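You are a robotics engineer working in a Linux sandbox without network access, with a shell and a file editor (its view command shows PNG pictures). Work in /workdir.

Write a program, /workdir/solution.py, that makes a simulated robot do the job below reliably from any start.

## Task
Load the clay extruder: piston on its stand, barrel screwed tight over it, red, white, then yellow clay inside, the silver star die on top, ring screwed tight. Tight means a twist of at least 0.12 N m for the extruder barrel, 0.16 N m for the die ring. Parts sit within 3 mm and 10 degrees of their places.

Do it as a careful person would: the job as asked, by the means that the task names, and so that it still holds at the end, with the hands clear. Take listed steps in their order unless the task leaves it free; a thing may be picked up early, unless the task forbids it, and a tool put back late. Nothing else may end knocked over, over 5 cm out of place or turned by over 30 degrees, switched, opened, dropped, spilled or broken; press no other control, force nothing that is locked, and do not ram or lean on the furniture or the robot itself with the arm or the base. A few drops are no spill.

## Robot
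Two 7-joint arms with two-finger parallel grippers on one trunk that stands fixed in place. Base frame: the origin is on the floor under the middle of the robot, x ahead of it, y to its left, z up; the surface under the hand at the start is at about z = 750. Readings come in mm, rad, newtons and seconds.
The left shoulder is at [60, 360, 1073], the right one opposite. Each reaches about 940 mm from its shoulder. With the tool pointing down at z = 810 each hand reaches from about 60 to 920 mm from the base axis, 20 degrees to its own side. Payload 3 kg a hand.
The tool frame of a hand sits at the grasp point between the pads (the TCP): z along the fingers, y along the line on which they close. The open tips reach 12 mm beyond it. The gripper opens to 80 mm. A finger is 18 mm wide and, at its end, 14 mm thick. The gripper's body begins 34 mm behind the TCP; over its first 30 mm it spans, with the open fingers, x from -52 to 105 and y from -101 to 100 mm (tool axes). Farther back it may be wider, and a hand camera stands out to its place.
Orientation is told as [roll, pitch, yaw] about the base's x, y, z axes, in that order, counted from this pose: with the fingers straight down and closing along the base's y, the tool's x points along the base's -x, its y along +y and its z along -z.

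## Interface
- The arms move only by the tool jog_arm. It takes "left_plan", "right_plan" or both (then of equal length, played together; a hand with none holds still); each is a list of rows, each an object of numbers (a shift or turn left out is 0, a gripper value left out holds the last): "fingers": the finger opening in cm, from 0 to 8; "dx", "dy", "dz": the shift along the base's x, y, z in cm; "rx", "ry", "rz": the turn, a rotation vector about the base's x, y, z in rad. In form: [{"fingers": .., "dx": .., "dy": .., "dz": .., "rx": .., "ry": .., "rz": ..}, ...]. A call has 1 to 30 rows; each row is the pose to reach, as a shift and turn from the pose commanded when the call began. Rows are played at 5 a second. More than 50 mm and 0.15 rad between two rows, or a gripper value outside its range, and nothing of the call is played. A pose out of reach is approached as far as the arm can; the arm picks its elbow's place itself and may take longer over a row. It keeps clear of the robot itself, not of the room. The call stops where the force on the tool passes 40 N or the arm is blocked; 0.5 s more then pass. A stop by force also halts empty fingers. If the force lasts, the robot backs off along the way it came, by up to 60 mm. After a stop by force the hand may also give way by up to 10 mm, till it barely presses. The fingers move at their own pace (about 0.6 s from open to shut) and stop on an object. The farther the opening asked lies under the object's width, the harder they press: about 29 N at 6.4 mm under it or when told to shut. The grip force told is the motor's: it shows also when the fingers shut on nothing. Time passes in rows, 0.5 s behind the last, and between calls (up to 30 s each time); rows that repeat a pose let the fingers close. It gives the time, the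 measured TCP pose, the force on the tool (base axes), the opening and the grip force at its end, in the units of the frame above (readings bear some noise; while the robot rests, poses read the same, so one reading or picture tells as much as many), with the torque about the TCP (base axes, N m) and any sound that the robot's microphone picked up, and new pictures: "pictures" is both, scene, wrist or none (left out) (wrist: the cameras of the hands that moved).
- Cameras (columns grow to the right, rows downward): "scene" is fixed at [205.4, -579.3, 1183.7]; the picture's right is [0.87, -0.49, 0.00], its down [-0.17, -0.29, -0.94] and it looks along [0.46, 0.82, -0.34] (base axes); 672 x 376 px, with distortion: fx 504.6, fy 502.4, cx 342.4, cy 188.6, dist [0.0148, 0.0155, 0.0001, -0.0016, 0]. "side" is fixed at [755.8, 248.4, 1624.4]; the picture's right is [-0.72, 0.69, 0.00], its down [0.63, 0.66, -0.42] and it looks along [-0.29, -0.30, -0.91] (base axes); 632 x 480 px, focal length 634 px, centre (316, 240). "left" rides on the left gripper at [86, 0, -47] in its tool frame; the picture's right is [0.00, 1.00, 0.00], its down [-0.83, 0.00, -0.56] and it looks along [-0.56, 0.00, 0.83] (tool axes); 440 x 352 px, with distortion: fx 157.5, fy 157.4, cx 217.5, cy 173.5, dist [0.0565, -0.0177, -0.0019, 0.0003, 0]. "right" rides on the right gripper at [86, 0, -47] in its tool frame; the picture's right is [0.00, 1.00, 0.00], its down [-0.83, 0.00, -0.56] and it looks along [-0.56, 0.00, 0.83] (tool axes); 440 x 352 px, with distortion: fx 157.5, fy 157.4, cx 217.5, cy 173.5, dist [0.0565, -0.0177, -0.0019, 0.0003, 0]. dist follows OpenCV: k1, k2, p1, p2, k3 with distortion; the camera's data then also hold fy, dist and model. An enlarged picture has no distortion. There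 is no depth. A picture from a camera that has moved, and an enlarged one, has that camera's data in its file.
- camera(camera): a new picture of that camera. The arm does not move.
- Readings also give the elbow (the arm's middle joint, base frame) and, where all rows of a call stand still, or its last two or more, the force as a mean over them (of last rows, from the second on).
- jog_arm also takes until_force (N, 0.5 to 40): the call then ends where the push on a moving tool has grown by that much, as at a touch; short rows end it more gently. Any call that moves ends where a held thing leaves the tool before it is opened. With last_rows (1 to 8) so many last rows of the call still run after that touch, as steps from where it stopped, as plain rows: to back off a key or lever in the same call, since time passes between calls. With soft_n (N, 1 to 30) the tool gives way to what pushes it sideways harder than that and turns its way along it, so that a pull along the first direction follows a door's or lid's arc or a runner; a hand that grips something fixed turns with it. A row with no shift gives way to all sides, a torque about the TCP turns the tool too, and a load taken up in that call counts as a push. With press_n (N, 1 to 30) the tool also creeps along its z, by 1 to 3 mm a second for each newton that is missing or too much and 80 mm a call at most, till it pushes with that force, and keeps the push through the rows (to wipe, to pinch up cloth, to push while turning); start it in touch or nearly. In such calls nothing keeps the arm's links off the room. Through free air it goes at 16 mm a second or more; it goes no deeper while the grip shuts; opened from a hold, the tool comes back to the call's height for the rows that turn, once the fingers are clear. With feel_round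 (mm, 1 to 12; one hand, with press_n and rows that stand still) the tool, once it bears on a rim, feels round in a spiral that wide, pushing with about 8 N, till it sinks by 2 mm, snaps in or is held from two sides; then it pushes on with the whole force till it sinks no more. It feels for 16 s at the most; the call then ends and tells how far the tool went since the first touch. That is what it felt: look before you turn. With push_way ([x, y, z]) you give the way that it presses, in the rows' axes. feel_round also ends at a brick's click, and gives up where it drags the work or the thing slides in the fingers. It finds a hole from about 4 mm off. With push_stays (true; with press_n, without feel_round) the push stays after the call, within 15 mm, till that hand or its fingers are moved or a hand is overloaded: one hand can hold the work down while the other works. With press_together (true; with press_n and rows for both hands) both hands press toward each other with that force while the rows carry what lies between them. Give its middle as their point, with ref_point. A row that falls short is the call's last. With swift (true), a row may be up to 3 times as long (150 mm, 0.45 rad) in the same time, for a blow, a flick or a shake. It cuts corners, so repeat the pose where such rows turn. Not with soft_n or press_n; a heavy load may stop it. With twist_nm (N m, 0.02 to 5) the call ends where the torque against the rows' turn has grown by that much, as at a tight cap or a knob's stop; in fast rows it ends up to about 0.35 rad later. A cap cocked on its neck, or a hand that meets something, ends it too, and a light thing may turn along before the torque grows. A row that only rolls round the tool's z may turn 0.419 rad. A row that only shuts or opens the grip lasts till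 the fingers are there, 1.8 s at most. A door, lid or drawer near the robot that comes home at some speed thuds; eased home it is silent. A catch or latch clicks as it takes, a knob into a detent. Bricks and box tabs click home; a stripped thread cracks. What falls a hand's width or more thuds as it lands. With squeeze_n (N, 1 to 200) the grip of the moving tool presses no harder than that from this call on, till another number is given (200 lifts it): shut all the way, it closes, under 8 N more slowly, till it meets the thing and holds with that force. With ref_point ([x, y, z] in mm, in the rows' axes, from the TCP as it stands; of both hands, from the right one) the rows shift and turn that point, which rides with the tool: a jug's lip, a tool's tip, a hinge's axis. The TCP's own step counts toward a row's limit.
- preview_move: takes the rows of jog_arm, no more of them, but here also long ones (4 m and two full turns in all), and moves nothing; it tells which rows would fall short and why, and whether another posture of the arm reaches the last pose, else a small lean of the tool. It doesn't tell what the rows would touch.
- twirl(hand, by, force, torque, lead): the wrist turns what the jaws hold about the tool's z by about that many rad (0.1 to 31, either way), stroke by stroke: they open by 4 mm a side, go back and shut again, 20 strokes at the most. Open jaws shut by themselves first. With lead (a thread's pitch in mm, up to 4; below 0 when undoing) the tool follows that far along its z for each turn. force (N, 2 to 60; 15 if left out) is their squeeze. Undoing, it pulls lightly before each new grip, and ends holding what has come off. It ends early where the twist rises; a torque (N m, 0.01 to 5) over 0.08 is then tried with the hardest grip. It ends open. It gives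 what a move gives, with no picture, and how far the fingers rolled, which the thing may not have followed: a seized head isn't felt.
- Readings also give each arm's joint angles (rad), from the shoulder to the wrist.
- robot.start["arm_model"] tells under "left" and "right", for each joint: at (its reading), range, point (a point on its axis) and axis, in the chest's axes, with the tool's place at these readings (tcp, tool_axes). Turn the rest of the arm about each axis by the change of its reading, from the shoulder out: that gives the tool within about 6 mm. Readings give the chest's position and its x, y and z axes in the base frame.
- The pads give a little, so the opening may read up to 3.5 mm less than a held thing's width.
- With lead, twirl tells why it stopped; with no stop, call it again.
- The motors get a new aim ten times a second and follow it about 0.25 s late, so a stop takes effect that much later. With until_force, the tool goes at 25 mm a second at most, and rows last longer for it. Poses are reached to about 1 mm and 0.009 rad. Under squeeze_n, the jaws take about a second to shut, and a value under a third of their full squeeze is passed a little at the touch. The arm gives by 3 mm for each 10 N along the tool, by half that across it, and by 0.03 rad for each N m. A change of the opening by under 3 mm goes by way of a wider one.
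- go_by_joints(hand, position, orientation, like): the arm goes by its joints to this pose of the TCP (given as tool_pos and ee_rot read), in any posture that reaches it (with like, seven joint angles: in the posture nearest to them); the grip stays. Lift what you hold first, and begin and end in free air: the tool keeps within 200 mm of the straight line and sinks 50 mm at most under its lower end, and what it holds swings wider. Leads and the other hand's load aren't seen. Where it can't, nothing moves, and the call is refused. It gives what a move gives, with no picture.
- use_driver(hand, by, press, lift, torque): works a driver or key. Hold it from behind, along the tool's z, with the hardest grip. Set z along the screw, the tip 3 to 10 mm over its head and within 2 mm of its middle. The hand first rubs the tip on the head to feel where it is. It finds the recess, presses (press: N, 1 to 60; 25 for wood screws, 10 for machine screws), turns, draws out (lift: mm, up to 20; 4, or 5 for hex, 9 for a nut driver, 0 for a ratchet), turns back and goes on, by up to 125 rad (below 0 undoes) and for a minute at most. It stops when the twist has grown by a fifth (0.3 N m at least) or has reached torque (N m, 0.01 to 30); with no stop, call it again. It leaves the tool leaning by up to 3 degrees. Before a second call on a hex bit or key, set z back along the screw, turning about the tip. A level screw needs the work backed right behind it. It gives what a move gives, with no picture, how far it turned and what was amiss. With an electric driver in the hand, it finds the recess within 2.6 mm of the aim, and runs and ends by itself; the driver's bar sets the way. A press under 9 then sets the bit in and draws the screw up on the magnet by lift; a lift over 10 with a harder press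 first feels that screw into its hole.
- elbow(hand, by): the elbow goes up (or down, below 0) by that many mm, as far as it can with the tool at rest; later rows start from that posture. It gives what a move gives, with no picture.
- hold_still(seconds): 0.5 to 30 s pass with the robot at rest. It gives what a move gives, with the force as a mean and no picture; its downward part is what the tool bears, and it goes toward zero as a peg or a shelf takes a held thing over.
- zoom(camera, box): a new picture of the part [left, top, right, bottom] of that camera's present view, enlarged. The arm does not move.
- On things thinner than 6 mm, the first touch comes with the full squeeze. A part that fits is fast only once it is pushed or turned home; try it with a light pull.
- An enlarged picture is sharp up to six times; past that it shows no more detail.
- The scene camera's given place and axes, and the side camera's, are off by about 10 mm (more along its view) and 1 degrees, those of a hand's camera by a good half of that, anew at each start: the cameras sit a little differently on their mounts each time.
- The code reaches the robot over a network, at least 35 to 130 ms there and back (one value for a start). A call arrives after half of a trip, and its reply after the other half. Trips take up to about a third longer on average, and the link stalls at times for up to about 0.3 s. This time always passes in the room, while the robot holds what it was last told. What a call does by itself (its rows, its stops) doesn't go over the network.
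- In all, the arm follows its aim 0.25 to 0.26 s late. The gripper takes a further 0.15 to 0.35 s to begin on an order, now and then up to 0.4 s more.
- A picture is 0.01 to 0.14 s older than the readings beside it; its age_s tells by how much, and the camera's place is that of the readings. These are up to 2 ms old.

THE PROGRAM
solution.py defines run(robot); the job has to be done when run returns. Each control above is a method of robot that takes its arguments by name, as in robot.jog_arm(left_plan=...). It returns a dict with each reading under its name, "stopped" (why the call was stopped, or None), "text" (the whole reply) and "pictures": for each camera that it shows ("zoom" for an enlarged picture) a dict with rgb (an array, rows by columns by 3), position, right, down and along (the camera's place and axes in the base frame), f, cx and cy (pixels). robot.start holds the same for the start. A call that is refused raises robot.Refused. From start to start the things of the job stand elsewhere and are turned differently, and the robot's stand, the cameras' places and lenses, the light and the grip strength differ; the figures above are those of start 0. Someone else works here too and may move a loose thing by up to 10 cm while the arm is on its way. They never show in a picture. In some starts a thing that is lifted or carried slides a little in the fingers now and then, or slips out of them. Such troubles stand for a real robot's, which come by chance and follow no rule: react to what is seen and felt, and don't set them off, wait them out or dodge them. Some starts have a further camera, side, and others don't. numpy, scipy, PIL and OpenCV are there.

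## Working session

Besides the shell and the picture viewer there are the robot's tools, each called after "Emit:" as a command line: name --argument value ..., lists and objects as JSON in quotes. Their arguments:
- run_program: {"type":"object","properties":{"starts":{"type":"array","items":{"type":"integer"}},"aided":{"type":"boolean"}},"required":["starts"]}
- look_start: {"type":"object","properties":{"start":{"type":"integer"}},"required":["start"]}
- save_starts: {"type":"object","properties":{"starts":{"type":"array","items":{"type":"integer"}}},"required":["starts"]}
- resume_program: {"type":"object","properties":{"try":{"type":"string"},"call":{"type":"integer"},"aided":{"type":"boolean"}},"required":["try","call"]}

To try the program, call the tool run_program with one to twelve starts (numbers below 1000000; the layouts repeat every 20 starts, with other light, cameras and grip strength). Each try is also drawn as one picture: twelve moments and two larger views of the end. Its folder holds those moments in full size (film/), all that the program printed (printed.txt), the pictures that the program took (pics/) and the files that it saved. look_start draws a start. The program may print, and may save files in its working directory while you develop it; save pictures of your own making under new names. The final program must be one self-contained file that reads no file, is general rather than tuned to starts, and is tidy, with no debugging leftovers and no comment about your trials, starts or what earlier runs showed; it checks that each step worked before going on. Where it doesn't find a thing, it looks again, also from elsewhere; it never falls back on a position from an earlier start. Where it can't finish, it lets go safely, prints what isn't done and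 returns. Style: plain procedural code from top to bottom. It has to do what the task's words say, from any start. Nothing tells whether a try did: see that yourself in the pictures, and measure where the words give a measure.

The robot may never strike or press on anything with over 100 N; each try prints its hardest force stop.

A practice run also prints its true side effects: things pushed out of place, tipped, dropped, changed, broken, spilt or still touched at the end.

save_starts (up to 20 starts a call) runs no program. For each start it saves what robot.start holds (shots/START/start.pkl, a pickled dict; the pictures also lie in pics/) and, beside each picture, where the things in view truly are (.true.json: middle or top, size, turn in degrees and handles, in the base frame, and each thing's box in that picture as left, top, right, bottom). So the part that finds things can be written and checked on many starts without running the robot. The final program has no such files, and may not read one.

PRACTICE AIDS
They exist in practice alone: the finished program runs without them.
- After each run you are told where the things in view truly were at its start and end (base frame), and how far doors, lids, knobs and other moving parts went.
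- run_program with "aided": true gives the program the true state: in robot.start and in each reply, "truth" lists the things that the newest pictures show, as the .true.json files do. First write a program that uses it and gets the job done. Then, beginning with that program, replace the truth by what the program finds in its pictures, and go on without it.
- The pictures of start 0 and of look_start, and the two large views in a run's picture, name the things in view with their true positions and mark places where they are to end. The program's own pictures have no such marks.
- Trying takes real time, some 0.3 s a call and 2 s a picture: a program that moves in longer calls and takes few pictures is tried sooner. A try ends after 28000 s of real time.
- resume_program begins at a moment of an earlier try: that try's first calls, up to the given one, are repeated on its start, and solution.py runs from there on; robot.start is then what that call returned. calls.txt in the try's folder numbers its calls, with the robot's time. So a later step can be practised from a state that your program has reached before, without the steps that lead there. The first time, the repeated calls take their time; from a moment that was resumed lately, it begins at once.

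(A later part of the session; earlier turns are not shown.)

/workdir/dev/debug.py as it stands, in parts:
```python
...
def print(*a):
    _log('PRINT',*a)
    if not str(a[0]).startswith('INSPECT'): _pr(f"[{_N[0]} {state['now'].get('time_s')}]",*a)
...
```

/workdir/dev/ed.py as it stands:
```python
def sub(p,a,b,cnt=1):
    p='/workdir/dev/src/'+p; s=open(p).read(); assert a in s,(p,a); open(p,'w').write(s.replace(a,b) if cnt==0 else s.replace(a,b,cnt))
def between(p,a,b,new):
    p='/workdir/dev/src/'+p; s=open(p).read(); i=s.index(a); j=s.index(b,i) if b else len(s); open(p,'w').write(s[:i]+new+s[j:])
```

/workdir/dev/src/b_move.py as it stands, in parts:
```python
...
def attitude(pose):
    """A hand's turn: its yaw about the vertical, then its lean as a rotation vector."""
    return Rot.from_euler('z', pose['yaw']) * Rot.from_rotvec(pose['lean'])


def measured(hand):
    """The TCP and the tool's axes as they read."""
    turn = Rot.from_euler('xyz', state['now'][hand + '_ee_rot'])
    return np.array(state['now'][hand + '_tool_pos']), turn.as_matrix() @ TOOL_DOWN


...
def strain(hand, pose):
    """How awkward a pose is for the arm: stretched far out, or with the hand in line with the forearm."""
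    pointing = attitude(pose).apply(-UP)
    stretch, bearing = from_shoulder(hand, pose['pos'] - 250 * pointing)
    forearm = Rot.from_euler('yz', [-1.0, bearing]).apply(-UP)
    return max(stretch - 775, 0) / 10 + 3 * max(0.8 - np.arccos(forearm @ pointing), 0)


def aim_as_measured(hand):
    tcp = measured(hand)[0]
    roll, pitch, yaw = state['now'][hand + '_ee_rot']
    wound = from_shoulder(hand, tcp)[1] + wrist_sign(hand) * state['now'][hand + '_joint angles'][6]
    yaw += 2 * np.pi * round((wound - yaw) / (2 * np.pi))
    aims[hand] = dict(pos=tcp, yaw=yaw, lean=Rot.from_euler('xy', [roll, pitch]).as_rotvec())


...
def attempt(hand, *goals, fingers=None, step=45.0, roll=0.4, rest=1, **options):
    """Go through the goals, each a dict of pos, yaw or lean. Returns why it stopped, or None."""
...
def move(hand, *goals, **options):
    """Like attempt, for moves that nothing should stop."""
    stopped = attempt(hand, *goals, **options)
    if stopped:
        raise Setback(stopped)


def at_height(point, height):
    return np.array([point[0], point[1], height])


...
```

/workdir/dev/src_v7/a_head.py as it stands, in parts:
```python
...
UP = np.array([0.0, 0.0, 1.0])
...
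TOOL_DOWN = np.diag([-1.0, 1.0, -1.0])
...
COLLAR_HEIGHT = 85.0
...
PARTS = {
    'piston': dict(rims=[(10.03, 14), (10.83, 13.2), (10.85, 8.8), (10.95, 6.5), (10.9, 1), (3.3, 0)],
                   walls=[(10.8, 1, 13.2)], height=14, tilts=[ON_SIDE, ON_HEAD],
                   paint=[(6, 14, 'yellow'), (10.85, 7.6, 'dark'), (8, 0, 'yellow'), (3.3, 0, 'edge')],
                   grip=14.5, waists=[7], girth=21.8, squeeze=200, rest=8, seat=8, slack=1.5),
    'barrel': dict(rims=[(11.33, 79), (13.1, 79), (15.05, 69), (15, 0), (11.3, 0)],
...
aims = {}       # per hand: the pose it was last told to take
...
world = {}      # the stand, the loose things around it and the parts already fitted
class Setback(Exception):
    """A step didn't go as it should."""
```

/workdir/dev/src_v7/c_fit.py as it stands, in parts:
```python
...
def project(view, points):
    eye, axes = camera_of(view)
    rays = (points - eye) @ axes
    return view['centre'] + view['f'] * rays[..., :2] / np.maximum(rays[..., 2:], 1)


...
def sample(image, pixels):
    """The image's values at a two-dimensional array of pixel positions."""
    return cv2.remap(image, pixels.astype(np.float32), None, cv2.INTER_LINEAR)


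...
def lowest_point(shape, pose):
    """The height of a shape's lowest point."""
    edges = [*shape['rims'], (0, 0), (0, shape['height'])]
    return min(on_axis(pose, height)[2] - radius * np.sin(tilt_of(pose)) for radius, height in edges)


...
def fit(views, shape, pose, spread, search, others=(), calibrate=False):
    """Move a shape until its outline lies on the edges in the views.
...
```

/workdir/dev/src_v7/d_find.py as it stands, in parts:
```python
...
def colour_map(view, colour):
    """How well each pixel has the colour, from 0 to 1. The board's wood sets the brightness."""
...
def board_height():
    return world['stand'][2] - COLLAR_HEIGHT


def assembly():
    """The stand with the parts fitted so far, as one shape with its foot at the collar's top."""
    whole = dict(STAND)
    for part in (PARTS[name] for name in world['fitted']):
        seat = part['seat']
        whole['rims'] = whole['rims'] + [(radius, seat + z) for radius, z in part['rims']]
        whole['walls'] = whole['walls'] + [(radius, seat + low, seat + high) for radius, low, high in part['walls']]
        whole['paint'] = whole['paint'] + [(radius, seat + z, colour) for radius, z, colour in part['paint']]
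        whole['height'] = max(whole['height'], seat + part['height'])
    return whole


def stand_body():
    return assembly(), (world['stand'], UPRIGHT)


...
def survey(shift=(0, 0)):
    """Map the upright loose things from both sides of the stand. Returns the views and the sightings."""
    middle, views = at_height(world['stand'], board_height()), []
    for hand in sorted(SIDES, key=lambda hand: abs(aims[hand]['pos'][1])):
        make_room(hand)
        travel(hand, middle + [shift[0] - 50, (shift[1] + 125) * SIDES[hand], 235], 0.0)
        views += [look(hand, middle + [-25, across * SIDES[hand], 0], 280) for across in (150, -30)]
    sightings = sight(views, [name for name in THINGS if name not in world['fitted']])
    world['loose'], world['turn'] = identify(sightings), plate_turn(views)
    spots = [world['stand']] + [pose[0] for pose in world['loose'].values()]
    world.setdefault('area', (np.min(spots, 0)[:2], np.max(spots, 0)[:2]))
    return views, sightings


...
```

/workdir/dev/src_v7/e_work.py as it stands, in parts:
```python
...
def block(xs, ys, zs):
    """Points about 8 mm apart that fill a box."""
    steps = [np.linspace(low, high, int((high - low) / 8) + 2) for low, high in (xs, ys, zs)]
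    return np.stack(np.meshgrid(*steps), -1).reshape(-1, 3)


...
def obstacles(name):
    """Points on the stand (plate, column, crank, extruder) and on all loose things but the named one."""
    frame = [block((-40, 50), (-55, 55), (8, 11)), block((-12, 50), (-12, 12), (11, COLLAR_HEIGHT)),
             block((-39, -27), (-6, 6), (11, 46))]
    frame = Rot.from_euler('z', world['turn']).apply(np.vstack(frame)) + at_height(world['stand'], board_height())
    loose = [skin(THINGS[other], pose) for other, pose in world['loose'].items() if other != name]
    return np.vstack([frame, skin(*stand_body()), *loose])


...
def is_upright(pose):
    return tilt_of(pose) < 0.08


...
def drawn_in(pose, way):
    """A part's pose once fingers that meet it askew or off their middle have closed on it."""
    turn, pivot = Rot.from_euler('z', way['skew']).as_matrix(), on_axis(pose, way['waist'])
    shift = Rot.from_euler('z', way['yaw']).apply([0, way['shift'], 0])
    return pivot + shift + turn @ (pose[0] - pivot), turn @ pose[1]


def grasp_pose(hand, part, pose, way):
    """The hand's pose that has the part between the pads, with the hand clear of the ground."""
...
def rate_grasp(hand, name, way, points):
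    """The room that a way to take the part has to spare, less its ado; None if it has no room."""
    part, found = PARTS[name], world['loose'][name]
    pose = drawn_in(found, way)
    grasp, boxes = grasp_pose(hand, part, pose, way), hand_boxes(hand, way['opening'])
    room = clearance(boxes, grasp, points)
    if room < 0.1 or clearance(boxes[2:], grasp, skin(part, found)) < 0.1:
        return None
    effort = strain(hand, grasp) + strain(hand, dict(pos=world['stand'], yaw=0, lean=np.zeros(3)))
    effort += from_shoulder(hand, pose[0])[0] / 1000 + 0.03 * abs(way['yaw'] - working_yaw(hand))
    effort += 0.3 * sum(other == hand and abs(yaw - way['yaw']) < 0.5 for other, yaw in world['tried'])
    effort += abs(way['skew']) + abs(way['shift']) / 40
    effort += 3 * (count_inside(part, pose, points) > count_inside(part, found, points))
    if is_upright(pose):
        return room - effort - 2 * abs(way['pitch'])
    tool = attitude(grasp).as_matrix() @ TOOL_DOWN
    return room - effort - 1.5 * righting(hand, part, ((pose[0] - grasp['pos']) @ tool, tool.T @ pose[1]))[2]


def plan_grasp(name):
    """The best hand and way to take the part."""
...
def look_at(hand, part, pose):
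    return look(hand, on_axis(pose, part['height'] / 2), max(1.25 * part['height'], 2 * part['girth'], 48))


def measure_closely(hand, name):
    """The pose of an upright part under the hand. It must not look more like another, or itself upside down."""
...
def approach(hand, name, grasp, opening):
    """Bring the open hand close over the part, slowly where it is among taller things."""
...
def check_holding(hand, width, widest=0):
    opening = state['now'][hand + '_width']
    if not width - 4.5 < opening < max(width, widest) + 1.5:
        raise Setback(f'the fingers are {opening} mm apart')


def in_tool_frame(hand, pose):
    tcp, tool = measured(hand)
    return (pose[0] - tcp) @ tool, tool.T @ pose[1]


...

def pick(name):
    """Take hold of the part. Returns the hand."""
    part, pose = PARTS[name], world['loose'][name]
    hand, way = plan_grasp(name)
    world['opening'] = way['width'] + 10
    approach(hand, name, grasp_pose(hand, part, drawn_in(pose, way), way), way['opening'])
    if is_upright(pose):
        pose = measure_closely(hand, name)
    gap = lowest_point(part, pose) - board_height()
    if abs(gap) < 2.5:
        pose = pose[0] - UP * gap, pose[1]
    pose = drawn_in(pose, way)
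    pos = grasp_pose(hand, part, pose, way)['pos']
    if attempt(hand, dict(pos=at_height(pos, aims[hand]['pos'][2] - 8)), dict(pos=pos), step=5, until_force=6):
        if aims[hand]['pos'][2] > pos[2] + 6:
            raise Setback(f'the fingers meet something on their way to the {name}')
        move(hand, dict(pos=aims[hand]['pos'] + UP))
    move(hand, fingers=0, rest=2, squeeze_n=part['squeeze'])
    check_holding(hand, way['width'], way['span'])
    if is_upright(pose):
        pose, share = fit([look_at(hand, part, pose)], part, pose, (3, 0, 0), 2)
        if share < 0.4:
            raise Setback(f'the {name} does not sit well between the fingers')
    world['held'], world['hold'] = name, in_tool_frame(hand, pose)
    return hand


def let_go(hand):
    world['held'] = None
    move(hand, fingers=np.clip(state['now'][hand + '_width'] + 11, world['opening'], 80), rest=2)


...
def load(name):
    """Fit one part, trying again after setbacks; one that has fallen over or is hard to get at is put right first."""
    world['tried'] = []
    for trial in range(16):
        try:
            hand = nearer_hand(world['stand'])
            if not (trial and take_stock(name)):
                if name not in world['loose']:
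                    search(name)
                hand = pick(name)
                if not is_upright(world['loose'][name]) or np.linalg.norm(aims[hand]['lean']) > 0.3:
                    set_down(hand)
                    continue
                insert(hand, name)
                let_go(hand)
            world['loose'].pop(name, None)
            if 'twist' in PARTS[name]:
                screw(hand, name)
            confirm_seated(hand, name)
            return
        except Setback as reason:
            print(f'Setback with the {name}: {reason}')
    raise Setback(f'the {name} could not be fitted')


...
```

```bash
cd /workdir/runs; s=208; cat 035_start$s/printed.txt | cut -c1-200 | head -30; grep -nE "PLAN|STUDY|approach" 035_start$s/log.txt | cut -c1-330 | sed -n 8,30p
```

```text
[108 209.8] DROP red clay from 84 r 36
[109 214.2] Setback with the red clay: the fingers are 0.0 mm apart
[132 256.8] Setback with the red clay: the arm fell short
[156 304.9] Setback with the red clay: stopped in row 4 (left hand): the force on the tool passed its limit at 40 N (the readings are from after the stop); the commanded pose is now the measured one
[157 306.0] Setback with the red clay: the arm fell short
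[180 355.1] Setback with the red clay: the arm fell short
[204 404.3] Setback with the red clay: the arm fell short
[227 450.7] Setback with the red clay: the arm fell short
[250 497.4] Setback with the red clay: the arm fell short
[274 545.0] Setback with the red clay: the arm fell short
[297 591.5] Setback with the red clay: the arm fell short
[320 637.9] Setback with the red clay: the arm fell short
[344 686.5] Setback with the red clay: the arm fell short
[367 732.8] Setback with the red clay: the arm fell short
[390 779.3] Setback with the red clay: the arm fell short
[414 827.9] Setback with the red clay: the arm fell short
[437 874.8] Setback with the red clay: the arm fell short
[437 874.8] Not done: red clay, white clay, yellow clay, star die, ring (the red clay could not be fitted).
96:56 91.4 approach<pick L 4   pos [728.4, 92.1, 867.1] rot [0.0, -0.003, -2.276] F [0.2, -0.3, 0.3] M [-0.04, 0.02, -0.03] w 40.2 0.0 j [0.5, 0.8, -0.1, 1.5, 0.1, 0.9, -2.0] 
161:     PLAN red clay right {'yaw': 2.2, 'skew': 0.0, 'shift': 0.0, 'pitch': 0.0, 'waist': 8.0, 'width': 21.0, 'span': 21.0, 'opening': 31.0} tilt 0.0 cpu 1.0
163:97 184.3 travel<approach<pick R 18 3.1  pos [724.0, -136.3, 960.0] rot [0.0, 0.0, 2.199] F [0.16, 0.39, -0.09] M [0.02, 0.01, -0.01] w 31.6 0.0 j [0.5, 0.6, -0.2, 1.5, 0.1, 1.0, -2.0] 
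164:     fit [98] recognise<check_neighbours<approach at [625.66 -86.58 759.04] d [ 2.71  0.32 -0.  ] tilt [ 0. -0.] q 0.85
165:     fit [98] recognise<check_neighbours<approach at [ 743.38 -189.76  759.04] d [2.22 0.31 0.  ] tilt [-0. -0.] q 0.92
166:     fit [98] recognise<check_neighbours<approach at [ 636.83 -198.68  759.04] d [ 2.83  0.26 -0.  ] tilt [-0. -0.] q 0.9
167:99 186.6 approach<pick R 7   pos [724.1, -136.4, 803.6] rot [0.0, 0.0, 2.199] F [-0.2, -0.4, 0.6] M [0.01, -0.02, -0.04] w 31.6 0.1 j [0.5, 0.8, -0.2, 1.6, 0.2, 0.8, -2.0] 
198:     STUDY red clay [753. -73. 759.] -> (array([745.4, -74.1, 782.4]), array([-0.95,  0.3 ,  0.11]))
200:     PLAN red clay left {'yaw': -1.88, 'skew': 0.0, 'shift': 0.0, 'pitch': 0.4, 'waist': 8.0, 'width': 16.0, 'span': 16.0, 'opening': 26.0} tilt 1.46 cpu 0.1
202:132 256.8 travel<approach<pick L 20 2.6  pos [739.5, -62.9, 962.4] rot [0.0, 0.002, -1.829] F [-1.1, 0.0, 0.0] M [0.0, 0.0, 0.01] w 26.2 0.1 j [0.5, 1.2, 0.3, 0.5, -0.2, 1.5, -1.2]  left hand out of reach, approached as far as the arm can: row 15 (row 15: the arm is stretched; short by 16.0 mm and 0.052 rad)
222:     STUDY red clay [753. -73. 759.] -> (array([745. , -73.9, 781. ]), array([ 0.94, -0.34, -0.  ]))
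224:     PLAN red clay left {'yaw': -1.92, 'skew': 0.0, 'shift': 0.0, 'pitch': 0.4, 'waist': 8.0, 'width': 16.0, 'span': 16.0, 'opening': 26.0} tilt 1.57 cpu 0.1
226:155 303.4 travel<approach<pick L 20 2.6  pos [738.4, -66.7, 962.9] rot [0.003, 0.0, -1.873] F [0.7, -0.5, 0.2] M [0.05, 0.01, -0.01] w 26.2 0.1 j [0.5, 1.2, 0.2, 0.4, -0.2, 1.5, -1.3]  left hand out of reach, approached as far as the arm can: row 15 (row 15: the arm is stretched; short by 14.0 mm and 0.052 rad)
227:156 304.9 approach<pick L 7   pos [740.6, -70.8, 888.4] rot [-0.005, 0.001, -1.871] F [-1.9, -0.1, 2.5] M [0.02, 0.06, 0.03] w 26.2 0.1 j [0.5, 1.3, 0.1, 0.5, -0.1, 1.4, -1.3] stopped in row 4 (left hand): the force on the tool passed its limit at 40 N (the readings are from after the 
229:157 306.0 travel<park<make_room L 18   pos [740.2, -70.9, 934.4] rot [0.005, -0.002, -1.871] F [-0.4, 0.9, 1.2] M [-0.01, 0.0, 0.0] w 26.2 0.1 j [0.5, 1.2, 0.1, 0.4, -0.1, 1.5, -1.3]  left hand out of reach, approached as far as the arm can: row 2 (row 2: the arm is stretched; short by 25.0 mm and 0.0 rad)
249:     STUDY red clay [753. -72. 759.] -> (array([745.2, -74.3, 782.4]), array([-0.95,  0.3 ,  0.13]))
251:     PLAN red clay left {'yaw': -1.88, 'skew': 0.0, 'shift': 0.0, 'pitch': 0.4, 'waist': 8.0, 'width': 16.0, 'span': 16.0, 'opening': 26.0} tilt 1.44 cpu 0.1
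253:180 355.1 travel<approach<pick L 20 2.6  pos [738.1, -65.0, 962.1] rot [-0.002, 0.003, -1.832] F [0.4, -0.1, 0.3] M [0.04, 0.03, 0.0] w 26.2 0.1 j [0.6, 1.2, 0.0, 0.5, -0.0, 1.5, -1.3]  left hand out of reach, approached as far as the arm can: row 15 (row 15: the arm is stretched; short by 13.0 mm and 0.052 rad)
274:     STUDY red clay [753. -72. 759.] -> (array([745.3, -74. , 782. ]), array([-0.95,  0.3 ,  0.11]))
276:     PLAN red clay left {'yaw': -1.88, 'skew': 0.0, 'shift': 0.0, 'pitch': 0.4, 'waist': 8.0, 'width': 16.0, 'span': 16.0, 'opening': 26.0} tilt 1.46 cpu 0.1
278:204 404.3 travel<approach<pick L 20 2.6  pos [738.6, -65.3, 960.4] rot [-0.002, -0.004, -1.843] F [-0.9, 0.5, 0.5] M [0.0, 0.02, 0.01] w 26.2 0.0 j [0.6, 1.2, 0.0, 0.5, -0.0, 1.5, -1.3]  left hand out of reach, approached as far as the arm can: row 15 (row 15: the arm is stretched; short by 11.0 mm and 0.035 rad)
298:     STUDY red clay [753. -72. 759.] -> (array([745.7, -74. , 781.3]), array([-0.95,  0.29,  0.12]))
300:     PLAN red clay left {'yaw': -1.87, 'skew': 0.0, 'shift': 0.0, 'pitch': 0.4, 'waist': 8.0, 'width': 16.0, 'span': 16.0, 'opening': 26.0} tilt 1.45 cpu 0.1
```

```bash
cd /workdir/dev; python3 - <<'E'
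from ed import *
between('b_move.py',"    miss = measured(hand)[0] - poses[-1]['pos']\n","    return stopped\n\n\ndef attempt",
'''    tcp, tool = measured(hand)
    miss = tcp - poses[-1]['pos']
    travelled = np.linalg.norm(poses[-1]['pos'] - start['pos']) > 12
    if not stopped and 'press_n' not in options:
        askew = (Rot.from_matrix(tool @ TOOL_DOWN) * attitude(poses[-1]).inv()).magnitude()
        if askew > 0.1 or np.linalg.norm(miss) > 12:
            stopped = 'the arm fell short'
    if stopped or 'press_n' in options or travelled and np.linalg.norm(miss) > 3:
        aim_as_measured(hand)
        if not stopped:
            # A pressing hand is aimed below where it stands.
            aims[hand]['pos'] += 0.5 * options.get('press_n', 0) * tool[:, 2]
    else:
        # Each arrival is a little off by chance, so the readings correct the aim only in part.
        aims[hand] = dict(poses[-1], pos=poses[-1]['pos'] + 0.3 * travelled * miss)
''')
between('d_find.py',"def plate_turn(views):","def pose_for_view",
'''def plate_edge(margin, height):
    """Points round the stand's foot plate, in the stand's own frame, so far outside it and over the board."""
    corners = np.array([[-40, -55], [50, -55], [50, 55], [-40, 55]])
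    corners = corners + margin * np.sign(corners)
    edge = np.vstack([np.linspace(corners[side - 1], corners[side], 40) for side in range(4)])
    return np.column_stack([edge, np.full(len(edge), height - COLLAR_HEIGHT)])


def plate_turn(views):
    """The bearing of the stand's column from its axis, by the outline of the black foot plate."""
    turns = np.radians(np.arange(-180, 180, 2))
    rotations = Rot.from_euler('z', turns).as_matrix().transpose(0, 2, 1)
    inside, outside = (world['stand'] + plate_edge(margin, 8) @ rotations for margin in (-4, 4))
    merit = sum(sign * sample(colour_map(view, 'black'), project(view, points))
                for view in views for points, sign in ((inside, 1), (outside, -1)))
    return turns[merit.mean(1).argmax()]


''')
print(open('src/e_work.py').read().count('COLLAR_HEIGHT'))
E
grep -n "rot \[" ../runs/032_start110/log.txt | grep -E "press_n" | head -5 | cut -c1-260
```

```text
2grep: ../runs/032_start110/log.txt: No such file or directory
```

```bash
cd /workdir/dev; python3 - <<'E'
from ed import *
sub('d_find.py','''    """Points round the stand's foot plate, in the stand's own frame, so far outside it and over the board."""''','''    """Points round the stand's foot plate, so far outside it and over the board, in the stand's own axes."""''')
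sub('d_find.py',"np.full(len(edge), height - COLLAR_HEIGHT)","np.full(len(edge), height)")
sub('d_find.py',"    inside, outside = (world['stand'] + plate_edge(margin, 8) @ rotations for margin in (-4, 4))\n","    inside, outside = (under_stand() + plate_edge(margin, 8) @ rotations for margin in (-4, 4))\n")
sub('d_find.py','''def assembly():''','''def under_stand():
    return at_height(world['stand'], board_height())


def assembly():''')
sub('d_find.py',"middle, views = at_height(world['stand'], board_height()), []","middle, views = under_stand(), []")
between('e_work.py',"    frame = [block((-40, 50)","    loose = [skin",
'''    frame = [plate_edge(1, 5), plate_edge(1, 11), block((-40, 50), (-55, 55), (8, 11)),
             block((-12, 50), (-12, 12), (11, COLLAR_HEIGHT)), block((-39, -27), (-6, 6), (11, 46))]
    frame = under_stand() + Rot.from_euler('z', world['turn']).apply(np.vstack(frame))
''')
sub('e_work.py','''    effort = strain(hand, grasp) + strain(hand, dict(pos=world['stand'], yaw=0, lean=np.zeros(3)))
''','''    effort = strain(hand, grasp)
    effort += sum(strain(hand, dict(pos=spot, yaw=0, lean=np.zeros(3))) for spot in (grasp['pos'], world['stand']))
''')
between('e_work.py',"def pick(name):","def let_go",
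'''def pick(name):
    """Take hold of the part. Returns the hand, and whether the part is held so that it can be fitted."""
    part, pose = PARTS[name], world['loose'][name]
    hand, way = plan_grasp(name)
    ready = is_upright(pose) and abs(way['pitch']) < 0.3
    world['opening'] = way['width'] + 10
    approach(hand, name, grasp_pose(hand, part, drawn_in(pose, way), way), way['opening'])
    if ready:
        pose = measure_closely(hand, name)
    gap = lowest_point(part, pose) - board_height()
    if abs(gap) < 2.5:
        pose = pose[0] - UP * gap, pose[1]
    pose = drawn_in(pose, way)
    pos = grasp_pose(hand, part, pose, way)['pos']
    if attempt(hand, dict(pos=at_height(pos, aims[hand]['pos'][2] - 8)), dict(pos=pos), step=5, until_force=6):
        if aims[hand]['pos'][2] > pos[2] + 6:
            raise Setback(f'the fingers meet something on their way to the {name}')
        move(hand, dict(pos=aims[hand]['pos'] + UP))
    move(hand, fingers=0, rest=2, squeeze_n=part['squeeze'])
    check_holding(hand, way['width'], way['span'])
    if ready:
        pose, share = fit([look_at(hand, part, pose)], part, pose, (3, 0, 0), 2, [stand_body()])
        if share < 0.4:
            raise Setback(f'the {name} does not sit well between the fingers')
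    world['held'], world['hold'] = name, in_tool_frame(hand, pose)
    return hand, ready


''')
sub('e_work.py','''                hand = pick(name)
                if not is_upright(world['loose'][name]) or np.linalg.norm(aims[hand]['lean']) > 0.3:
''','''                hand, ready = pick(name)
                if not ready:
''')
E
./build.sh z2.py; cat t28.py | head -40
```

```text
1362 ../solution.py
# share of fallen parts near the stand that have no grasp
from tl import *
import copy
from multiprocessing import Pool
D=load_run('033_start200'); names=list(PARTS)
state.update(D['snap']['piston']['state'])
_r=righting
def righting(hand,part,hold): return 0,0,0      # only feasibility matters here
def case(i):
    rng=np.random.default_rng(i); name=names[i%7]; part=PARTS[name]
    world.clear(); world.update(copy.deepcopy(D['snap'][name]['world'])); world['tried']=[]
    for _ in range(200):
        r,a=130*np.sqrt(rng.random()),rng.random()*6.283; d=np.array([r*np.cos(a),r*np.sin(a),0])
        on=-40<d[0]<50 and abs(d[1])<55
        z=board_height()+(11 if on else 0)-(9 if d[0]>62 or d[0]<-122 else 0)
        tilt=rng.choice([0,*part['tilts'],part['tilts'][0]]); pose=resting(part,at_height(world['stand']+d,z),tilt,rng.random()*6.283)
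        x,y,zz=((obstacles(name)-pose[0])@pose[1]).T
        if np.sum((np.hypot(x,y)<max(part['rims'])[0]-1)&(zz>1)&(zz<part['height']-1))==0: break
    world['loose'][name]=pose; out=[]
    t=time.time()
    try: h,w=plan_grasp(name); out.append('shift' if w['shift'] else 'skew' if w['skew'] else 'square')
    except Setback: out.append('none')
    if time.time()-t>12: print('slow',name,time.time()-t)
    return name,bool(on),round(r),d[:2].round(0).tolist(),float(round(tilt,1)),out
if __name__=='__main__':
    with Pool(2) as p: R=p.map(case,range(280))
    import collections
    for on in (True,False): print('on plate' if on else 'off plate',collections.Counter('>'.join(r[5]) for r in R if r[1]==on))
    for r in R:
        if r[5][0]=='none': print(r)
```

Emit:
run_program --starts '[208,209,210,212,213,214]' --aided true

```text
start 208: the program ran to its end; ended at 4123 s after 1740 calls; force stops 0; side effects: none; picture: runs/036_start208/film.png
truly, at the start (base frame, mm): piston middle [593.0, 76.0, 766.0], turned -132.0 degrees; clay slug middle [725.0, -135.0, 767.0], turned -90.0 degrees; clay slug middle [624.0, -86.0, 767.0], turned 104.0 degrees; clay slug middle [595.0, -219.0, 767.0], turned -59.0 degrees; star die middle [742.0, -189.0, 770.0], turned 144.0 degrees; extruder barrel middle [729.0, 95.0, 798.0], turned -22.0 degrees; die ring middle [607.0, -19.0, 766.0], turned -155.0 degrees; notebook middle [615.0, 335.0, 756.0], turned 7.0 degrees; extruder stand middle [705.0, -30.0, 809.0], turned -90.0 degrees; clay work board middle [670.0, -30.0, 754.0], turned -90.0 degrees; microfibre cloth middle [865.0, 168.0, 761.0], its own corners [[789.0, 251.0, 753.0], [785.0, 241.0, 759.0], [773.0, 236.0, 762.0], [795.0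, 252.0, 770.0]], 27% lying open; square die middle [635.0, -198.0, 770.0], turned -90.0 degrees; unbaked clay toadstool middle [850.0, 350.0, 782.0], turned -70.0 degrees; baking tile middle [850.0, 350.0, 753.0], turned -87.0 degrees
truly, at the end (base frame, mm): piston middle [701.0, -30.0, 859.0], turned -117.0 degrees; clay slug middle [700.0, -31.0, 874.0], turned -86.0 degrees; clay slug middle [700.0, -30.0, 890.0], turned -141.0 degrees; clay slug middle [701.0, -30.0, 906.0], turned -92.0 degrees; star die middle [725.0, -74.0, 782.0], turned 21.0 degrees; extruder barrel middle [701.0, -30.0, 884.0], turned -23.0 degrees; die ring middle [608.0, -19.0, 766.0], turned -155.0 degrees; notebook middle [615.0, 335.0, 756.0], turned 7.0 degrees; square die middle [635.0, -198.0, 770.0], turned -90.0 degrees; scale power key middle [781.0, -374.0, 772.0], slid to -0.0 (shut 0.0, open 2.0); scale tare key middle [778.0, -468.0, 772.0], slid to -0.0 (shut 0.0, open 2.0); unbaked clay toadstool middle [850.0, 350.0, 782.0], turned -70.0 degrees; digital scale middle [848.0, -423.0, 762.0], turned -92.0 degrees; baking tile middle [850.0, 350.0, 753.0], turned -87.0 degrees
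truly, parts that move: top pedestal drawer slides from 0 (shut) to 455 (open) mm: 0 at the start, 0 to 0 on the way, 0 at the end; scale power key slides from 0 (shut) to 2 (open) mm: -0 at the start, -0 to -0 on the way, -0 at the end; dial turns from 0 (shut) to 355 (open) degrees: 0 at the start, 0 to 0 on the way, 0 at the end; scale tare key slides from 0 (shut) to 2 (open) mm: -0 at the start, -0 to -0 on the way, -0 at the end
[106 209.4] DROP red clay from 84 r 36
[107 213.8] Setback with the red clay: the fingers are 0.0 mm apart
[133 255.0] Setback with the red clay: the fingers meet something on their way to the red clay
[157 297.6] Setback with the red clay: the fingers meet something on their way to the red clay
[307 575.8] DROP star die from 78 r 39
[308 578.9] Setback with the star die: the fingers are 0.2 mm apart
[410 829.8] Setback with the star die: the star die is not to be seen
[505 1069.1] Setback with the star die: the star die is not to be seen
[593 1283.7] Setback with the star die: the star die is not to be seen
[688 1532.3] Setback with the star die: the star die is not to be seen
[780 1764.2] Setback with the star die: the star die is not to be seen
[874 2001.9] Setback with the star die: the star die is not to be seen
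[976 2264.4] Setback with the star die: the star die is not to be seen
[1069 2496.9] Setback with the star die: the star die is not to be seen
[1164 2726.0] Setback with the star die: the star die is not to be seen
[1258 2950.5] Setback with the star die: the star die is not to be seen
[1353 3171.0] Setback with the star die: the star die is not to be seen
[1456 3421.3] Setback with the star die: the star die is not to be seen
[1550 3646.9] Setback with the star die: the star die is not to be seen
[1645 3871.9] Setback with the star die: the star die is not to be seen
[1739 4111.4] Setback with the star die: the star die is not to be seen
[1739 4111.4] Not done: star die, ring (the star die could not be fitted).

start 209: the program ran to its end; ended at 1770 s after 1132 calls; force stops 0; side effects: none; picture: runs/036_start209/film.png
truly, at the start (base frame, mm): piston middle [685.0, -162.0, 766.0], turned -71.0 degrees; clay slug middle [729.0, 141.0, 767.0], turned -3.0 degrees; clay slug middle [683.0, -110.0, 767.0], turned -87.0 degrees; clay slug middle [598.0, -10.0, 767.0], turned 124.0 degrees; star die middle [630.0, -95.0, 770.0], turned 35.0 degrees; extruder barrel middle [602.0, 53.0, 798.0], turned 20.0 degrees; die ring middle [618.0, 200.0, 766.0], turned -115.0 degrees; extruder stand middle [705.0, 20.0, 809.0], turned -90.0 degrees; clay work board middle [670.0, 20.0, 754.0], turned -90.0 degrees; square die middle [635.0, -148.0, 770.0], turned -90.0 degrees; notebook middle [615.0, 385.0, 756.0], turned 7.0 degrees; scale power key middle [781.0, -324.0, 772.0], slid to -0.0 (shut 0.0, open 2.0); microfibre cloth middle [865.0, 218.0, 761.0], its own corners [[789.0, 301.0, 753.0], [785.0, 291.0, 759.0], [773.0, 286.0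, 762.0], [795.0, 302.0, 770.0]], 27% lying open; scale tare key middle [778.0, -418.0, 772.0], slid to -0.0 (shut 0.0, open 2.0); digital scale middle [848.0, -373.0, 762.0], turned -92.0 degrees; unbaked clay toadstool middle [850.0, 400.0, 782.0], turned -70.0 degrees
truly, at the end (base frame, mm): piston middle [699.0, 20.0, 859.0], turned -53.0 degrees; clay slug middle [841.0, 19.0, 758.0], turned -28.0 degrees; clay slug middle [683.0, -110.0, 767.0], turned -87.0 degrees; clay slug middle [598.0, -10.0, 767.0], turned 124.0 degrees; star die middle [630.0, -95.0, 770.0], turned 35.0 degrees; extruder barrel middle [700.0, 20.0, 884.0], turned 36.0 degrees; die ring middle [618.0, 200.0, 766.0], turned -115.0 degrees; notebook middle [615.0, 385.0, 756.0], turned 7.0 degrees; scale tare key middle [778.0, -418.0, 772.0], slid to -0.0 (shut 0.0, open 2.0); scale power key middle [781.0, -324.0, 772.0], slid to -0.0 (shut 0.0, open 2.0); square die middle [635.0, -148.0, 770.0], turned -90.0 degrees; unbaked clay toadstool middle [850.0, 400.0, 782.0], turned -70.0 degrees; digital scale middle [848.0, -373.0, 762.0], turned -92.0 degrees; baking tile middle [850.0, 400.0, 753.0], turned -87.0 degrees
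truly, parts that move: scale power key slides from 0 (shut) to 2 (open) mm: -0 at the start, -0 to -0 on the way, -0 at the end; scale tare key slides from 0 (shut) to 2 (open) mm: -0 at the start, -0 to -0 on the way, -0 at the end; top pedestal drawer slides from 0 (shut) to 455 (open) mm: 0 at the start, 0 to 0 on the way, 0 at the end
[46 80.6] DROP piston from 12 r 43
[47 84.4] Setback with the piston: the fingers are 0.0 mm apart
[172 339.2] DROP red clay from 84 r 39
[173 343.7] Setback with the red clay: the fingers are 0.0 mm apart
[240 438.1] Setback with the red clay: the red clay is not to be seen
[301 529.7] Setback with the red clay: the red clay is not to be seen
[361 618.2] Setback with the red clay: the red clay is not to be seen
[422 710.3] Setback with the red clay: the red clay is not to be seen
[489 808.6] Setback with the red clay: the red clay is not to be seen
[555 905.4] Setback with the red clay: the red clay is not to be seen
[616 997.8] Setback with the red clay: the red clay is not to be seen
[677 1088.7] Setback with the red clay: the red clay is not to be seen
[749 1188.9] Setback with the red clay: the red clay is not to be seen
[816 1287.6] Setback with the red clay: the red clay is not to be seen
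[876 1378.7] Setback with the red clay: the red clay is not to be seen
[937 1471.7] Setback with the red clay: the red clay is not to be seen
[1004 1574.7] Setback with the red clay: the red clay is not to be seen
[1064 1667.2] Setback with the red clay: the red clay is not to be seen
[1131 1764.5] Setback with the red clay: the red clay is not to be seen
[1131 1764.5] Not done: red clay, white clay, yellow clay, star die, ring (the red clay could not be fitted).

start 210: the program ran to its end; ended at 2310 s after 1472 calls; force stops 0; side effects: none; picture: runs/036_start210/film.png
truly, at the start (base frame, mm): piston middle [612.0, 28.0, 766.0], turned 115.0 degrees; clay slug middle [600.0, 88.0, 767.0], turned -79.0 degrees; clay slug middle [664.0, -93.0, 767.0], turned -172.0 degrees; clay slug middle [604.0, -16.0, 767.0], turned 17.0 degrees; star die middle [700.0, -148.0, 770.0], turned -90.0 degrees; extruder barrel middle [665.0, 132.0, 798.0], turned 93.0 degrees; die ring middle [609.0, 195.0, 766.0], turned 97.0 degrees; notebook middle [615.0, 385.0, 756.0], turned 7.0 degrees; square die middle [635.0, -148.0, 770.0], turned -90.0 degrees; unbaked clay toadstool middle [850.0, 400.0, 782.0], turned -70.0 degrees; microfibre cloth middle [865.0, 218.0, 761.0], its own corners [[789.0, 301.0, 753.0], [785.0, 291.0, 759.0], [773.0, 286.0, 762.0], [795.0, 302.0, 770.0]], 27% lying open; extruder stand middle [705.0, 20.0, 809.0], turned -90.0 degrees; baking tile middle [850.0, 400.0, 753.0], turned -87.0 degrees; clay work board middle [670.0, 20.0, 754.0], turned -90.0 degrees; scale power key middle [781.0, -324.0, 772.0], slid to -0.0 (shut 0.0, open 2.0); scale tare key middle [778.0, -418.0, 772.0], slid to -0.0 (shut 0.0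, open 2.0)
truly, at the end (base frame, mm): piston middle [700.0, 19.0, 859.0], turned -74.0 degrees; clay slug middle [700.0, 19.0, 874.0], turned -117.0 degrees; clay slug middle [990.0, -33.0, 760.0], turned -34.0 degrees; clay slug middle [604.0, -16.0, 767.0], turned 17.0 degrees; star die middle [700.0, -148.0, 770.0], turned -90.0 degrees; extruder barrel middle [700.0, 19.0, 884.0], turned 94.0 degrees; die ring middle [609.0, 195.0, 766.0], turned 97.0 degrees; notebook middle [615.0, 385.0, 756.0], turned 7.0 degrees; scale power key middle [781.0, -324.0, 772.0], slid to -0.0 (shut 0.0, open 2.0); square die middle [635.0, -148.0, 770.0], turned -90.0 degrees; unbaked clay toadstool middle [850.0, 400.0, 782.0], turned -70.0 degrees; digital scale middle [848.0, -373.0, 762.0], turned -92.0 degrees; baking tile middle [850.0, 400.0, 753.0], turned -87.0 degrees; catalyst bottle cap middle [900.0, -545.0, 854.0], turned -105.0 degrees
truly, parts that move: scale power key slides from 0 (shut) to 2 (open) mm: -0 at the start, -0 to -0 on the way, -0 at the end; scale tare key slides from 0 (shut) to 2 (open) mm: -0 at the start, -0 to -0 on the way, -0 at the end; top pedestal drawer slides from 0 (shut) to 455 (open) mm: 0 at the start, 0 to 0 on the way, 0 at the end
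[46 88.3] DROP piston from 12 r 42
[48 96.2] Setback with the piston: the fingers are 0.2 mm apart
[194 384.8] DROP white clay from 84 r 38
[196 392.4] Setback with the white clay: the fingers are 0.9 mm apart
[281 522.0] Setback with the white clay: the white clay is not to be seen
[366 648.5] Setback with the white clay: the white clay is not to be seen
[451 773.1] Setback with the white clay: the white clay is not to be seen
[536 900.4] Setback with the white clay: the white clay is not to be seen
[621 1026.2] Setback with the white clay: the white clay is not to be seen
[706 1151.6] Setback with the white clay: the white clay is not to be seen
[791 1276.9] Setback with the white clay: the white clay is not to be seen
[876 1403.8] Setback with the white clay: the white clay is not to be seen
[961 1533.5] Setback with the white clay: the white clay is not to be seen
[1046 1664.2] Setback with the white clay: the white clay is not to be seen
[1131 1790.5] Setback with the white clay: the white clay is not to be seen
[1216 1917.1] Setback with the white clay: the white clay is not to be seen
[1301 2046.2] Setback with the white clay: the white clay is not to be seen
[1386 2175.8] Setback with the white clay: the white clay is not to be seen
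[1471 2303.3] Setback with the white clay: the white clay is not to be seen
[1471 2303.3] Not done: white clay, yellow clay, star die, ring (the white clay could not be fitted).

start 212: the program ran to its end; ended at 2929 s after 1673 calls; force stops 0; side effects: none; picture: runs/036_start212/film.png
truly, at the start (base frame, mm): piston middle [629.0, 89.0, 766.0], turned 6.0 degrees; clay slug middle [608.0, -34.0, 767.0], turned -65.0 degrees; clay slug middle [599.0, -103.0, 767.0], turned 167.0 degrees; clay slug middle [622.0, 53.0, 767.0], turned 175.0 degrees; star die middle [738.0, -150.0, 770.0], turned -70.0 degrees; extruder barrel middle [741.0, 83.0, 798.0], turned -170.0 degrees; die ring middle [658.0, -132.0, 766.0], turned 94.0 degrees; square die middle [635.0, -198.0, 770.0], turned -90.0 degrees; notebook middle [615.0, 335.0, 756.0], turned 7.0 degrees; extruder stand middle [705.0, -30.0, 809.0], turned -90.0 degrees; clay work board middle [670.0, -30.0, 754.0], turned -90.0 degrees; unbaked clay toadstool middle [850.0, 350.0, 782.0], turned -70.0 degrees; scale power key middle [781.0, -374.0, 772.0], slid to -0.0 (shut 0.0, open 2.0); baking tile middle [850.0, 350.0, 753.0], turned -87.0 degrees; microfibre cloth middle [865.0, 168.0, 761.0], its own corners [[789.0, 251.0, 753.0], [785.0, 241.0, 759.0], [773.0, 236.0, 762.0], [795.0, 252.0, 770.0]], 27% lying open; scale tare key middle [778.0, -467.0, 772.0], slid to -0.0 (shut 0.0, open 2.0)
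truly, at the end (base frame, mm): piston middle [701.0, -30.0, 859.0], turned -31.0 degrees; clay slug middle [700.0, -30.0, 874.0], turned -23.0 degrees; clay slug middle [1032.0, 34.0, 760.0], turned 5.0 degrees; clay slug middle [622.0, 53.0, 767.0], turned 175.0 degrees; star die middle [738.0, -150.0, 770.0], turned -70.0 degrees; extruder barrel middle [701.0, -30.0, 884.0], turned -172.0 degrees; die ring middle [658.0, -132.0, 766.0], turned 94.0 degrees; notebook middle [615.0, 335.0, 756.0], turned 7.0 degrees; square die middle [635.0, -198.0, 770.0], turned -90.0 degrees; scale power key middle [781.0, -374.0, 772.0], slid to -0.0 (shut 0.0, open 2.0); scale tare key middle [778.0, -467.0, 772.0], slid to -0.0 (shut 0.0, open 2.0); unbaked clay toadstool middle [850.0, 350.0, 782.0], turned -70.0 degrees; digital scale middle [849.0, -423.0, 762.0], turned -92.0 degrees; baking tile middle [850.0, 350.0, 753.0], turned -87.0 degrees
truly, parts that move: scale power key slides from 0 (shut) to 2 (open) mm: -0 at the start, -0 to -0 on the way, -0 at the end; scale tare key slides from 0 (shut) to 2 (open) mm: -0 at the start, -0 to -0 on the way, -0 at the end; top pedestal drawer slides from 0 (shut) to 455 (open) mm: 0 at the start, 0 to 0 on the way, 0 at the end; dial turns from 0 (shut) to 355 (open) degrees: 0 at the start, 0 to 0 on the way, 0 at the end
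[47 87.0] DROP piston from 18 r 40
[49 94.8] Setback with the piston: the fingers are 0.0 mm apart
[74 150.4] Setback with the piston: the arm fell short
[100 209.4] Setback with the piston: the arm fell short
[124 265.4] Setback with the piston: the arm fell short
[150 324.1] Setback with the piston: the arm fell short
[173 378.1] Setback with the piston: the arm fell short
[197 432.9] Setback with the piston: the arm fell short
[318 696.1] Setback with the red clay: the red clay is not as it was seen
[371 799.2] DROP white clay from 84 r 41
[373 806.9] Setback with the white clay: the fingers are 0.2 mm apart
[459 944.8] Setback with the white clay: the white clay is not to be seen
[546 1085.6] Setback with the white clay: the white clay is not to be seen
[632 1223.3] Setback with the white clay: the white clay is not to be seen
[719 1364.2] Setback with the white clay: the white clay is not to be seen
[806 1509.1] Setback with the white clay: the white clay is not to be seen
[891 1645.0] Setback with the white clay: the white clay is not to be seen
[979 1796.7] Setback with the white clay: the white clay is not to be seen
[1066 1938.2] Setback with the white clay: the white clay is not to be seen
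[1152 2078.3] Setback with the white clay: the white clay is not to be seen
[1239 2222.5] Setback with the white clay: the white clay is not to be seen
[1326 2367.2] Setback with the white clay: the white clay is not to be seen
[1412 2508.7] Setback with the white clay: the white clay is not to be seen
[1499 2646.4] Setback with the white clay: the white clay is not to be seen
[1586 2785.1] Setback with the white clay: the white clay is not to be seen
[1672 2922.5] Setback with the white clay: the white clay is not to be seen
[1672 2922.5] Not done: white clay, yellow clay, star die, ring (the white clay could not be fitted).

start 213: the program ran to its end; ended at 4173 s after 1847 calls; force stops 0; side effects: none; picture: runs/036_start213/film.png
truly, at the start (base frame, mm): piston middle [716.0, 44.0, 766.0], turned -139.0 degrees; clay slug middle [746.0, -196.0, 767.0], turned 115.0 degrees; clay slug middle [670.0, -198.0, 767.0], turned 134.0 degrees; clay slug middle [614.0, 67.0, 767.0], turned 20.0 degrees; star die middle [620.0, -184.0, 770.0], turned 60.0 degrees; extruder barrel middle [597.0, -117.0, 798.0], turned -57.0 degrees; die ring middle [611.0, -17.0, 766.0], turned 104.0 degrees; notebook middle [615.0, 285.0, 756.0], turned 7.0 degrees; extruder stand middle [705.0, -80.0, 809.0], turned -90.0 degrees; clay work board middle [670.0, -80.0, 754.0], turned -90.0 degrees; microfibre cloth middle [865.0, 118.0, 761.0], its own corners [[789.0, 201.0, 753.0], [785.0, 191.0, 759.0], [773.0, 186.0, 762.0], [795.0, 202.0, 770.0]], 27% lying open; square die middle [635.0, -248.0, 770.0], turned -90.0 degrees; unbaked clay toadstool middle [850.0, 300.0, 782.0], turned -70.0 degrees; baking tile middle [850.0, 300.0, 753.0],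 turned -87.0 degrees; scale power key middle [781.0, -424.0, 772.0], slid to -0.0 (shut 0.0, open 2.0)
truly, at the end (base frame, mm): piston middle [699.0, -80.0, 859.0], turned 170.0 degrees; clay slug middle [698.0, -81.0, 874.0], turned 110.0 degrees; clay slug middle [698.0, -80.0, 890.0], turned 105.0 degrees; clay slug middle [700.0, -80.0, 906.0], turned 15.0 degrees; star die middle [702.0, -50.0, 782.0], turned 149.0 degrees; extruder barrel middle [699.0, -80.0, 884.0], turned -74.0 degrees; die ring middle [610.0, -17.0, 766.0], turned 105.0 degrees; notebook middle [615.0, 285.0, 756.0], turned 7.0 degrees; square die middle [635.0, -248.0, 770.0], turned -90.0 degrees; scale power key middle [781.0, -424.0, 772.0], slid to -0.0 (shut 0.0, open 2.0); scale tare key middle [778.0, -518.0, 772.0], slid to -0.0 (shut 0.0, open 2.0); unbaked clay toadstool middle [850.0, 300.0, 782.0], turned -70.0 degrees; digital scale middle [848.0, -473.0, 762.0], turned -92.0 degrees; extruder stand middle [704.0, -80.0, 809.0], turned -90.0 degrees; baking tile middle [850.0, 300.0, 753.0], turned -87.0 degrees; clay work board middle [669.0, -80.0, 754.0], turned -90.0 degrees
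truly, parts that move: scale power key slides from 0 (shut) to 2 (open) mm: -0 at the start, -0 to -0 on the way, -0 at the end; top pedestal drawer slides from 0 (shut) to 455 (open) mm: 0 at the start, 0 to 0 on the way, 0 at the end; dial turns from 0 (shut) to 355 (open) degrees: 0 at the start, 0 to 0 on the way, 0 at the end; middle pedestal drawer slides from 0 (shut) to 455 (open) mm: 0 at the start, 0 to 0 on the way, 0 at the end; scale tare key slides from 0 (shut) to 2 (open) mm: -0 at the start, -0 to -0 on the way, -0 at the end
[37 64.0] Setback with the piston: the piston is not as it was seen
[146 274.7] DROP white clay from 84 r 37
[148 282.4] Setback with the white clay: the fingers are 0.1 mm apart
[172 319.5] Setback with the white clay: the fingers meet something on their way to the white clay
[196 363.9] Setback with the white clay: the fingers meet something on their way to the white clay
[223 421.1] Setback with the white clay: the fingers meet something on their way to the white clay
[249 471.3] Setback with the white clay: the fingers meet something on their way to the white clay
[274 522.8] Setback with the white clay: the fingers meet something on their way to the white clay
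[301 580.6] Setback with the white clay: the fingers meet something on their way to the white clay
[403 786.1] DROP star die from 78 r 38
[404 792.3] Setback with the star die: the fingers are 0.0 mm apart
[497 998.7] Setback with the star die: the star die is not to be seen
[598 1241.0] Setback with the star die: the star die is not to be seen
[699 1497.0] Setback with the star die: the star die is not to be seen
[794 1728.9] Setback with the star die: the star die is not to be seen
[888 1953.9] Setback with the star die: the star die is not to be seen
[981 2181.8] Setback with the star die: the star die is not to be seen
[1076 2403.6] Setback with the star die: the star die is not to be seen
[1169 2614.3] Setback with the star die: the star die is not to be seen
[1264 2824.5] Setback with the star die: the star die is not to be seen
[1366 3054.6] Setback with the star die: the star die is not to be seen
[1457 3255.3] Setback with the star die: the star die is not to be seen
[1553 3472.6] Setback with the star die: the star die is not to be seen
[1654 3705.8] Setback with the star die: the star die is not to be seen
[1746 3919.5] Setback with the star die: the star die is not to be seen
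[1846 4158.6] Setback with the star die: the star die is not to be seen
[1846 4158.6] Not done: star die, ring (the star die could not be fitted).

start 214: the program ran to its end; ended at 2088 s after 1334 calls; force stops 0; side effects: none; picture: runs/036_start214/film.png
truly, at the start (base frame, mm): piston middle [740.0, 208.0, 766.0], turned -93.0 degrees; clay slug middle [675.0, 136.0, 767.0], turned 4.0 degrees; clay slug middle [741.0, -153.0, 767.0], turned -158.0 degrees; clay slug middle [636.0, -92.0, 767.0], turned -153.0 degrees; star die middle [679.0, -161.0, 770.0], turned 158.0 degrees; extruder barrel middle [600.0, 181.0, 798.0], turned 121.0 degrees; die ring middle [598.0, -27.0, 766.0], turned 99.0 degrees; square die middle [635.0, -148.0, 770.0], turned -90.0 degrees; notebook middle [615.0, 385.0, 756.0], turned 7.0 degrees; extruder stand middle [705.0, 20.0, 809.0], turned -90.0 degrees; clay work board middle [670.0, 20.0, 754.0], turned -90.0 degrees; scale power key middle [781.0, -324.0, 772.0], slid to -0.0 (shut 0.0, open 2.0); scale tare key middle [778.0, -418.0, 772.0], slid to -0.0 (shut 0.0, open 2.0)
truly, at the end (base frame, mm): piston middle [701.0, 20.0, 859.0], turned -30.0 degrees; clay slug middle [701.0, 20.0, 874.0], turned -114.0 degrees; clay slug middle [887.0, 107.0, 760.0], turned 108.0 degrees; clay slug middle [636.0, -92.0, 767.0], turned -153.0 degrees; star die middle [679.0, -161.0, 770.0], turned 158.0 degrees; extruder barrel middle [701.0, 20.0, 884.0], turned 122.0 degrees; die ring middle [598.0, -27.0, 766.0], turned 99.0 degrees; notebook middle [615.0, 385.0, 756.0], turned 7.0 degrees; scale tare key middle [778.0, -418.0, 772.0], slid to -0.0 (shut 0.0, open 2.0); scale power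 key middle [781.0, -324.0, 772.0], slid to -0.0 (shut 0.0, open 2.0); square die middle [635.0, -148.0, 770.0], turned -90.0 degrees; unbaked clay toadstool middle [850.0, 400.0, 782.0], turned -70.0 degrees; digital scale middle [848.0, -373.0, 762.0], turned -92.0 degrees; baking tile middle [850.0, 400.0, 753.0], turned -87.0 degrees; catalyst bottle cap middle [900.0, -545.0, 854.0], turned -105.0 degrees
truly, parts that move: scale power key slides from 0 (shut) to 2 (open) mm: -0 at the start, -0 to -0 on the way, -0 at the end; scale tare key slides from 0 (shut) to 2 (open) mm: -0 at the start, -0 to -0 on the way, -0 at the end; top pedestal drawer slides from 0 (shut) to 455 (open) mm: 0 at the start, 0 to 0 on the way, 0 at the end
[45 79.0] DROP piston from 12 r 44
[46 82.2] Setback with the piston: the fingers are 0.0 mm apart
[70 127.4] Setback with the piston: the red clay has been moved
[195 373.8] DROP red clay from 84 r 41
[196 377.0] Setback with the red clay: the fingers are 0.0 mm apart
[276 524.9] DROP white clay from 78 r 43
[277 529.0] Setback with the white clay: the fingers are 0.0 mm apart
[352 640.2] Setback with the white clay: the white clay is not to be seen
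[431 753.5] Setback with the white clay: the white clay is not to be seen
[504 860.3] Setback with the white clay: the white clay is not to be seen
[577 966.6] Setback with the white clay: the white clay is not to be seen
[651 1074.0] Setback with the white clay: the white clay is not to be seen
[724 1176.7] Setback with the white clay: the white clay is not to be seen
[797 1281.2] Setback with the white clay: the white clay is not to be seen
[864 1379.9] Setback with the white clay: the white clay is not to be seen
[925 1472.9] Setback with the white clay: the white clay is not to be seen
[992 1574.4] Setback with the white clay: the white clay is not to be seen
[1059 1675.1] Setback with the white clay: the white clay is not to be seen
[1120 1768.3] Setback with the white clay: the white clay is not to be seen
[1193 1874.3] Setback with the white clay: the white clay is not to be seen
[1260 1973.5] Setback with the white clay: the white clay is not to be seen
[1333 2081.3] Setback with the white clay: the white clay is not to be seen
[1333 2081.3] Not done: white clay, yellow clay, star die, ring (the white clay could not be fitted).
```

```bash
cd /workdir/runs; ls -d 0* | wc -l; for d in 0[12][0-9]_* 03[0-3]_*; do if [ -f $d/printed.txt ] && ! grep -qE "DROP|TIP" $d/printed.txt; then n=$(grep -cE "fingers are [0-4]\.|turned between" $d/printed.txt); if [ $n -gt 0 ]; then echo "$d: $(grep -E "Setback|Not done" $d/printed.txt | head -3 | cut -c1-90 | tr '\n' '|')"; fi; fi; done; for d in 0[12][0-9]_* 03[0-3]_*; do if [ -f $d/printed.txt ] && ! grep -qE "DROP|TIP" $d/printed.txt; then echo $d; fi; done | cut -c1-3 | uniq -c | tr '\n' ' '
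```

```text
132
025_start21: 
025_start23: 
031_start102: Setback with the piston: stopped in row 9 (left hand): the held thing left the tool; the c|Setback with the piston: the fingers are 0.0 mm apart|
      1 010      12 011       1 012       1 013       1 014       1 015       1 016       8 017       1 018       1 019       1 020       8 021       8 022       6 023       6 024       6 025       1 026      10 027       1 028       1 029      10 031      10 032       8 033 
```

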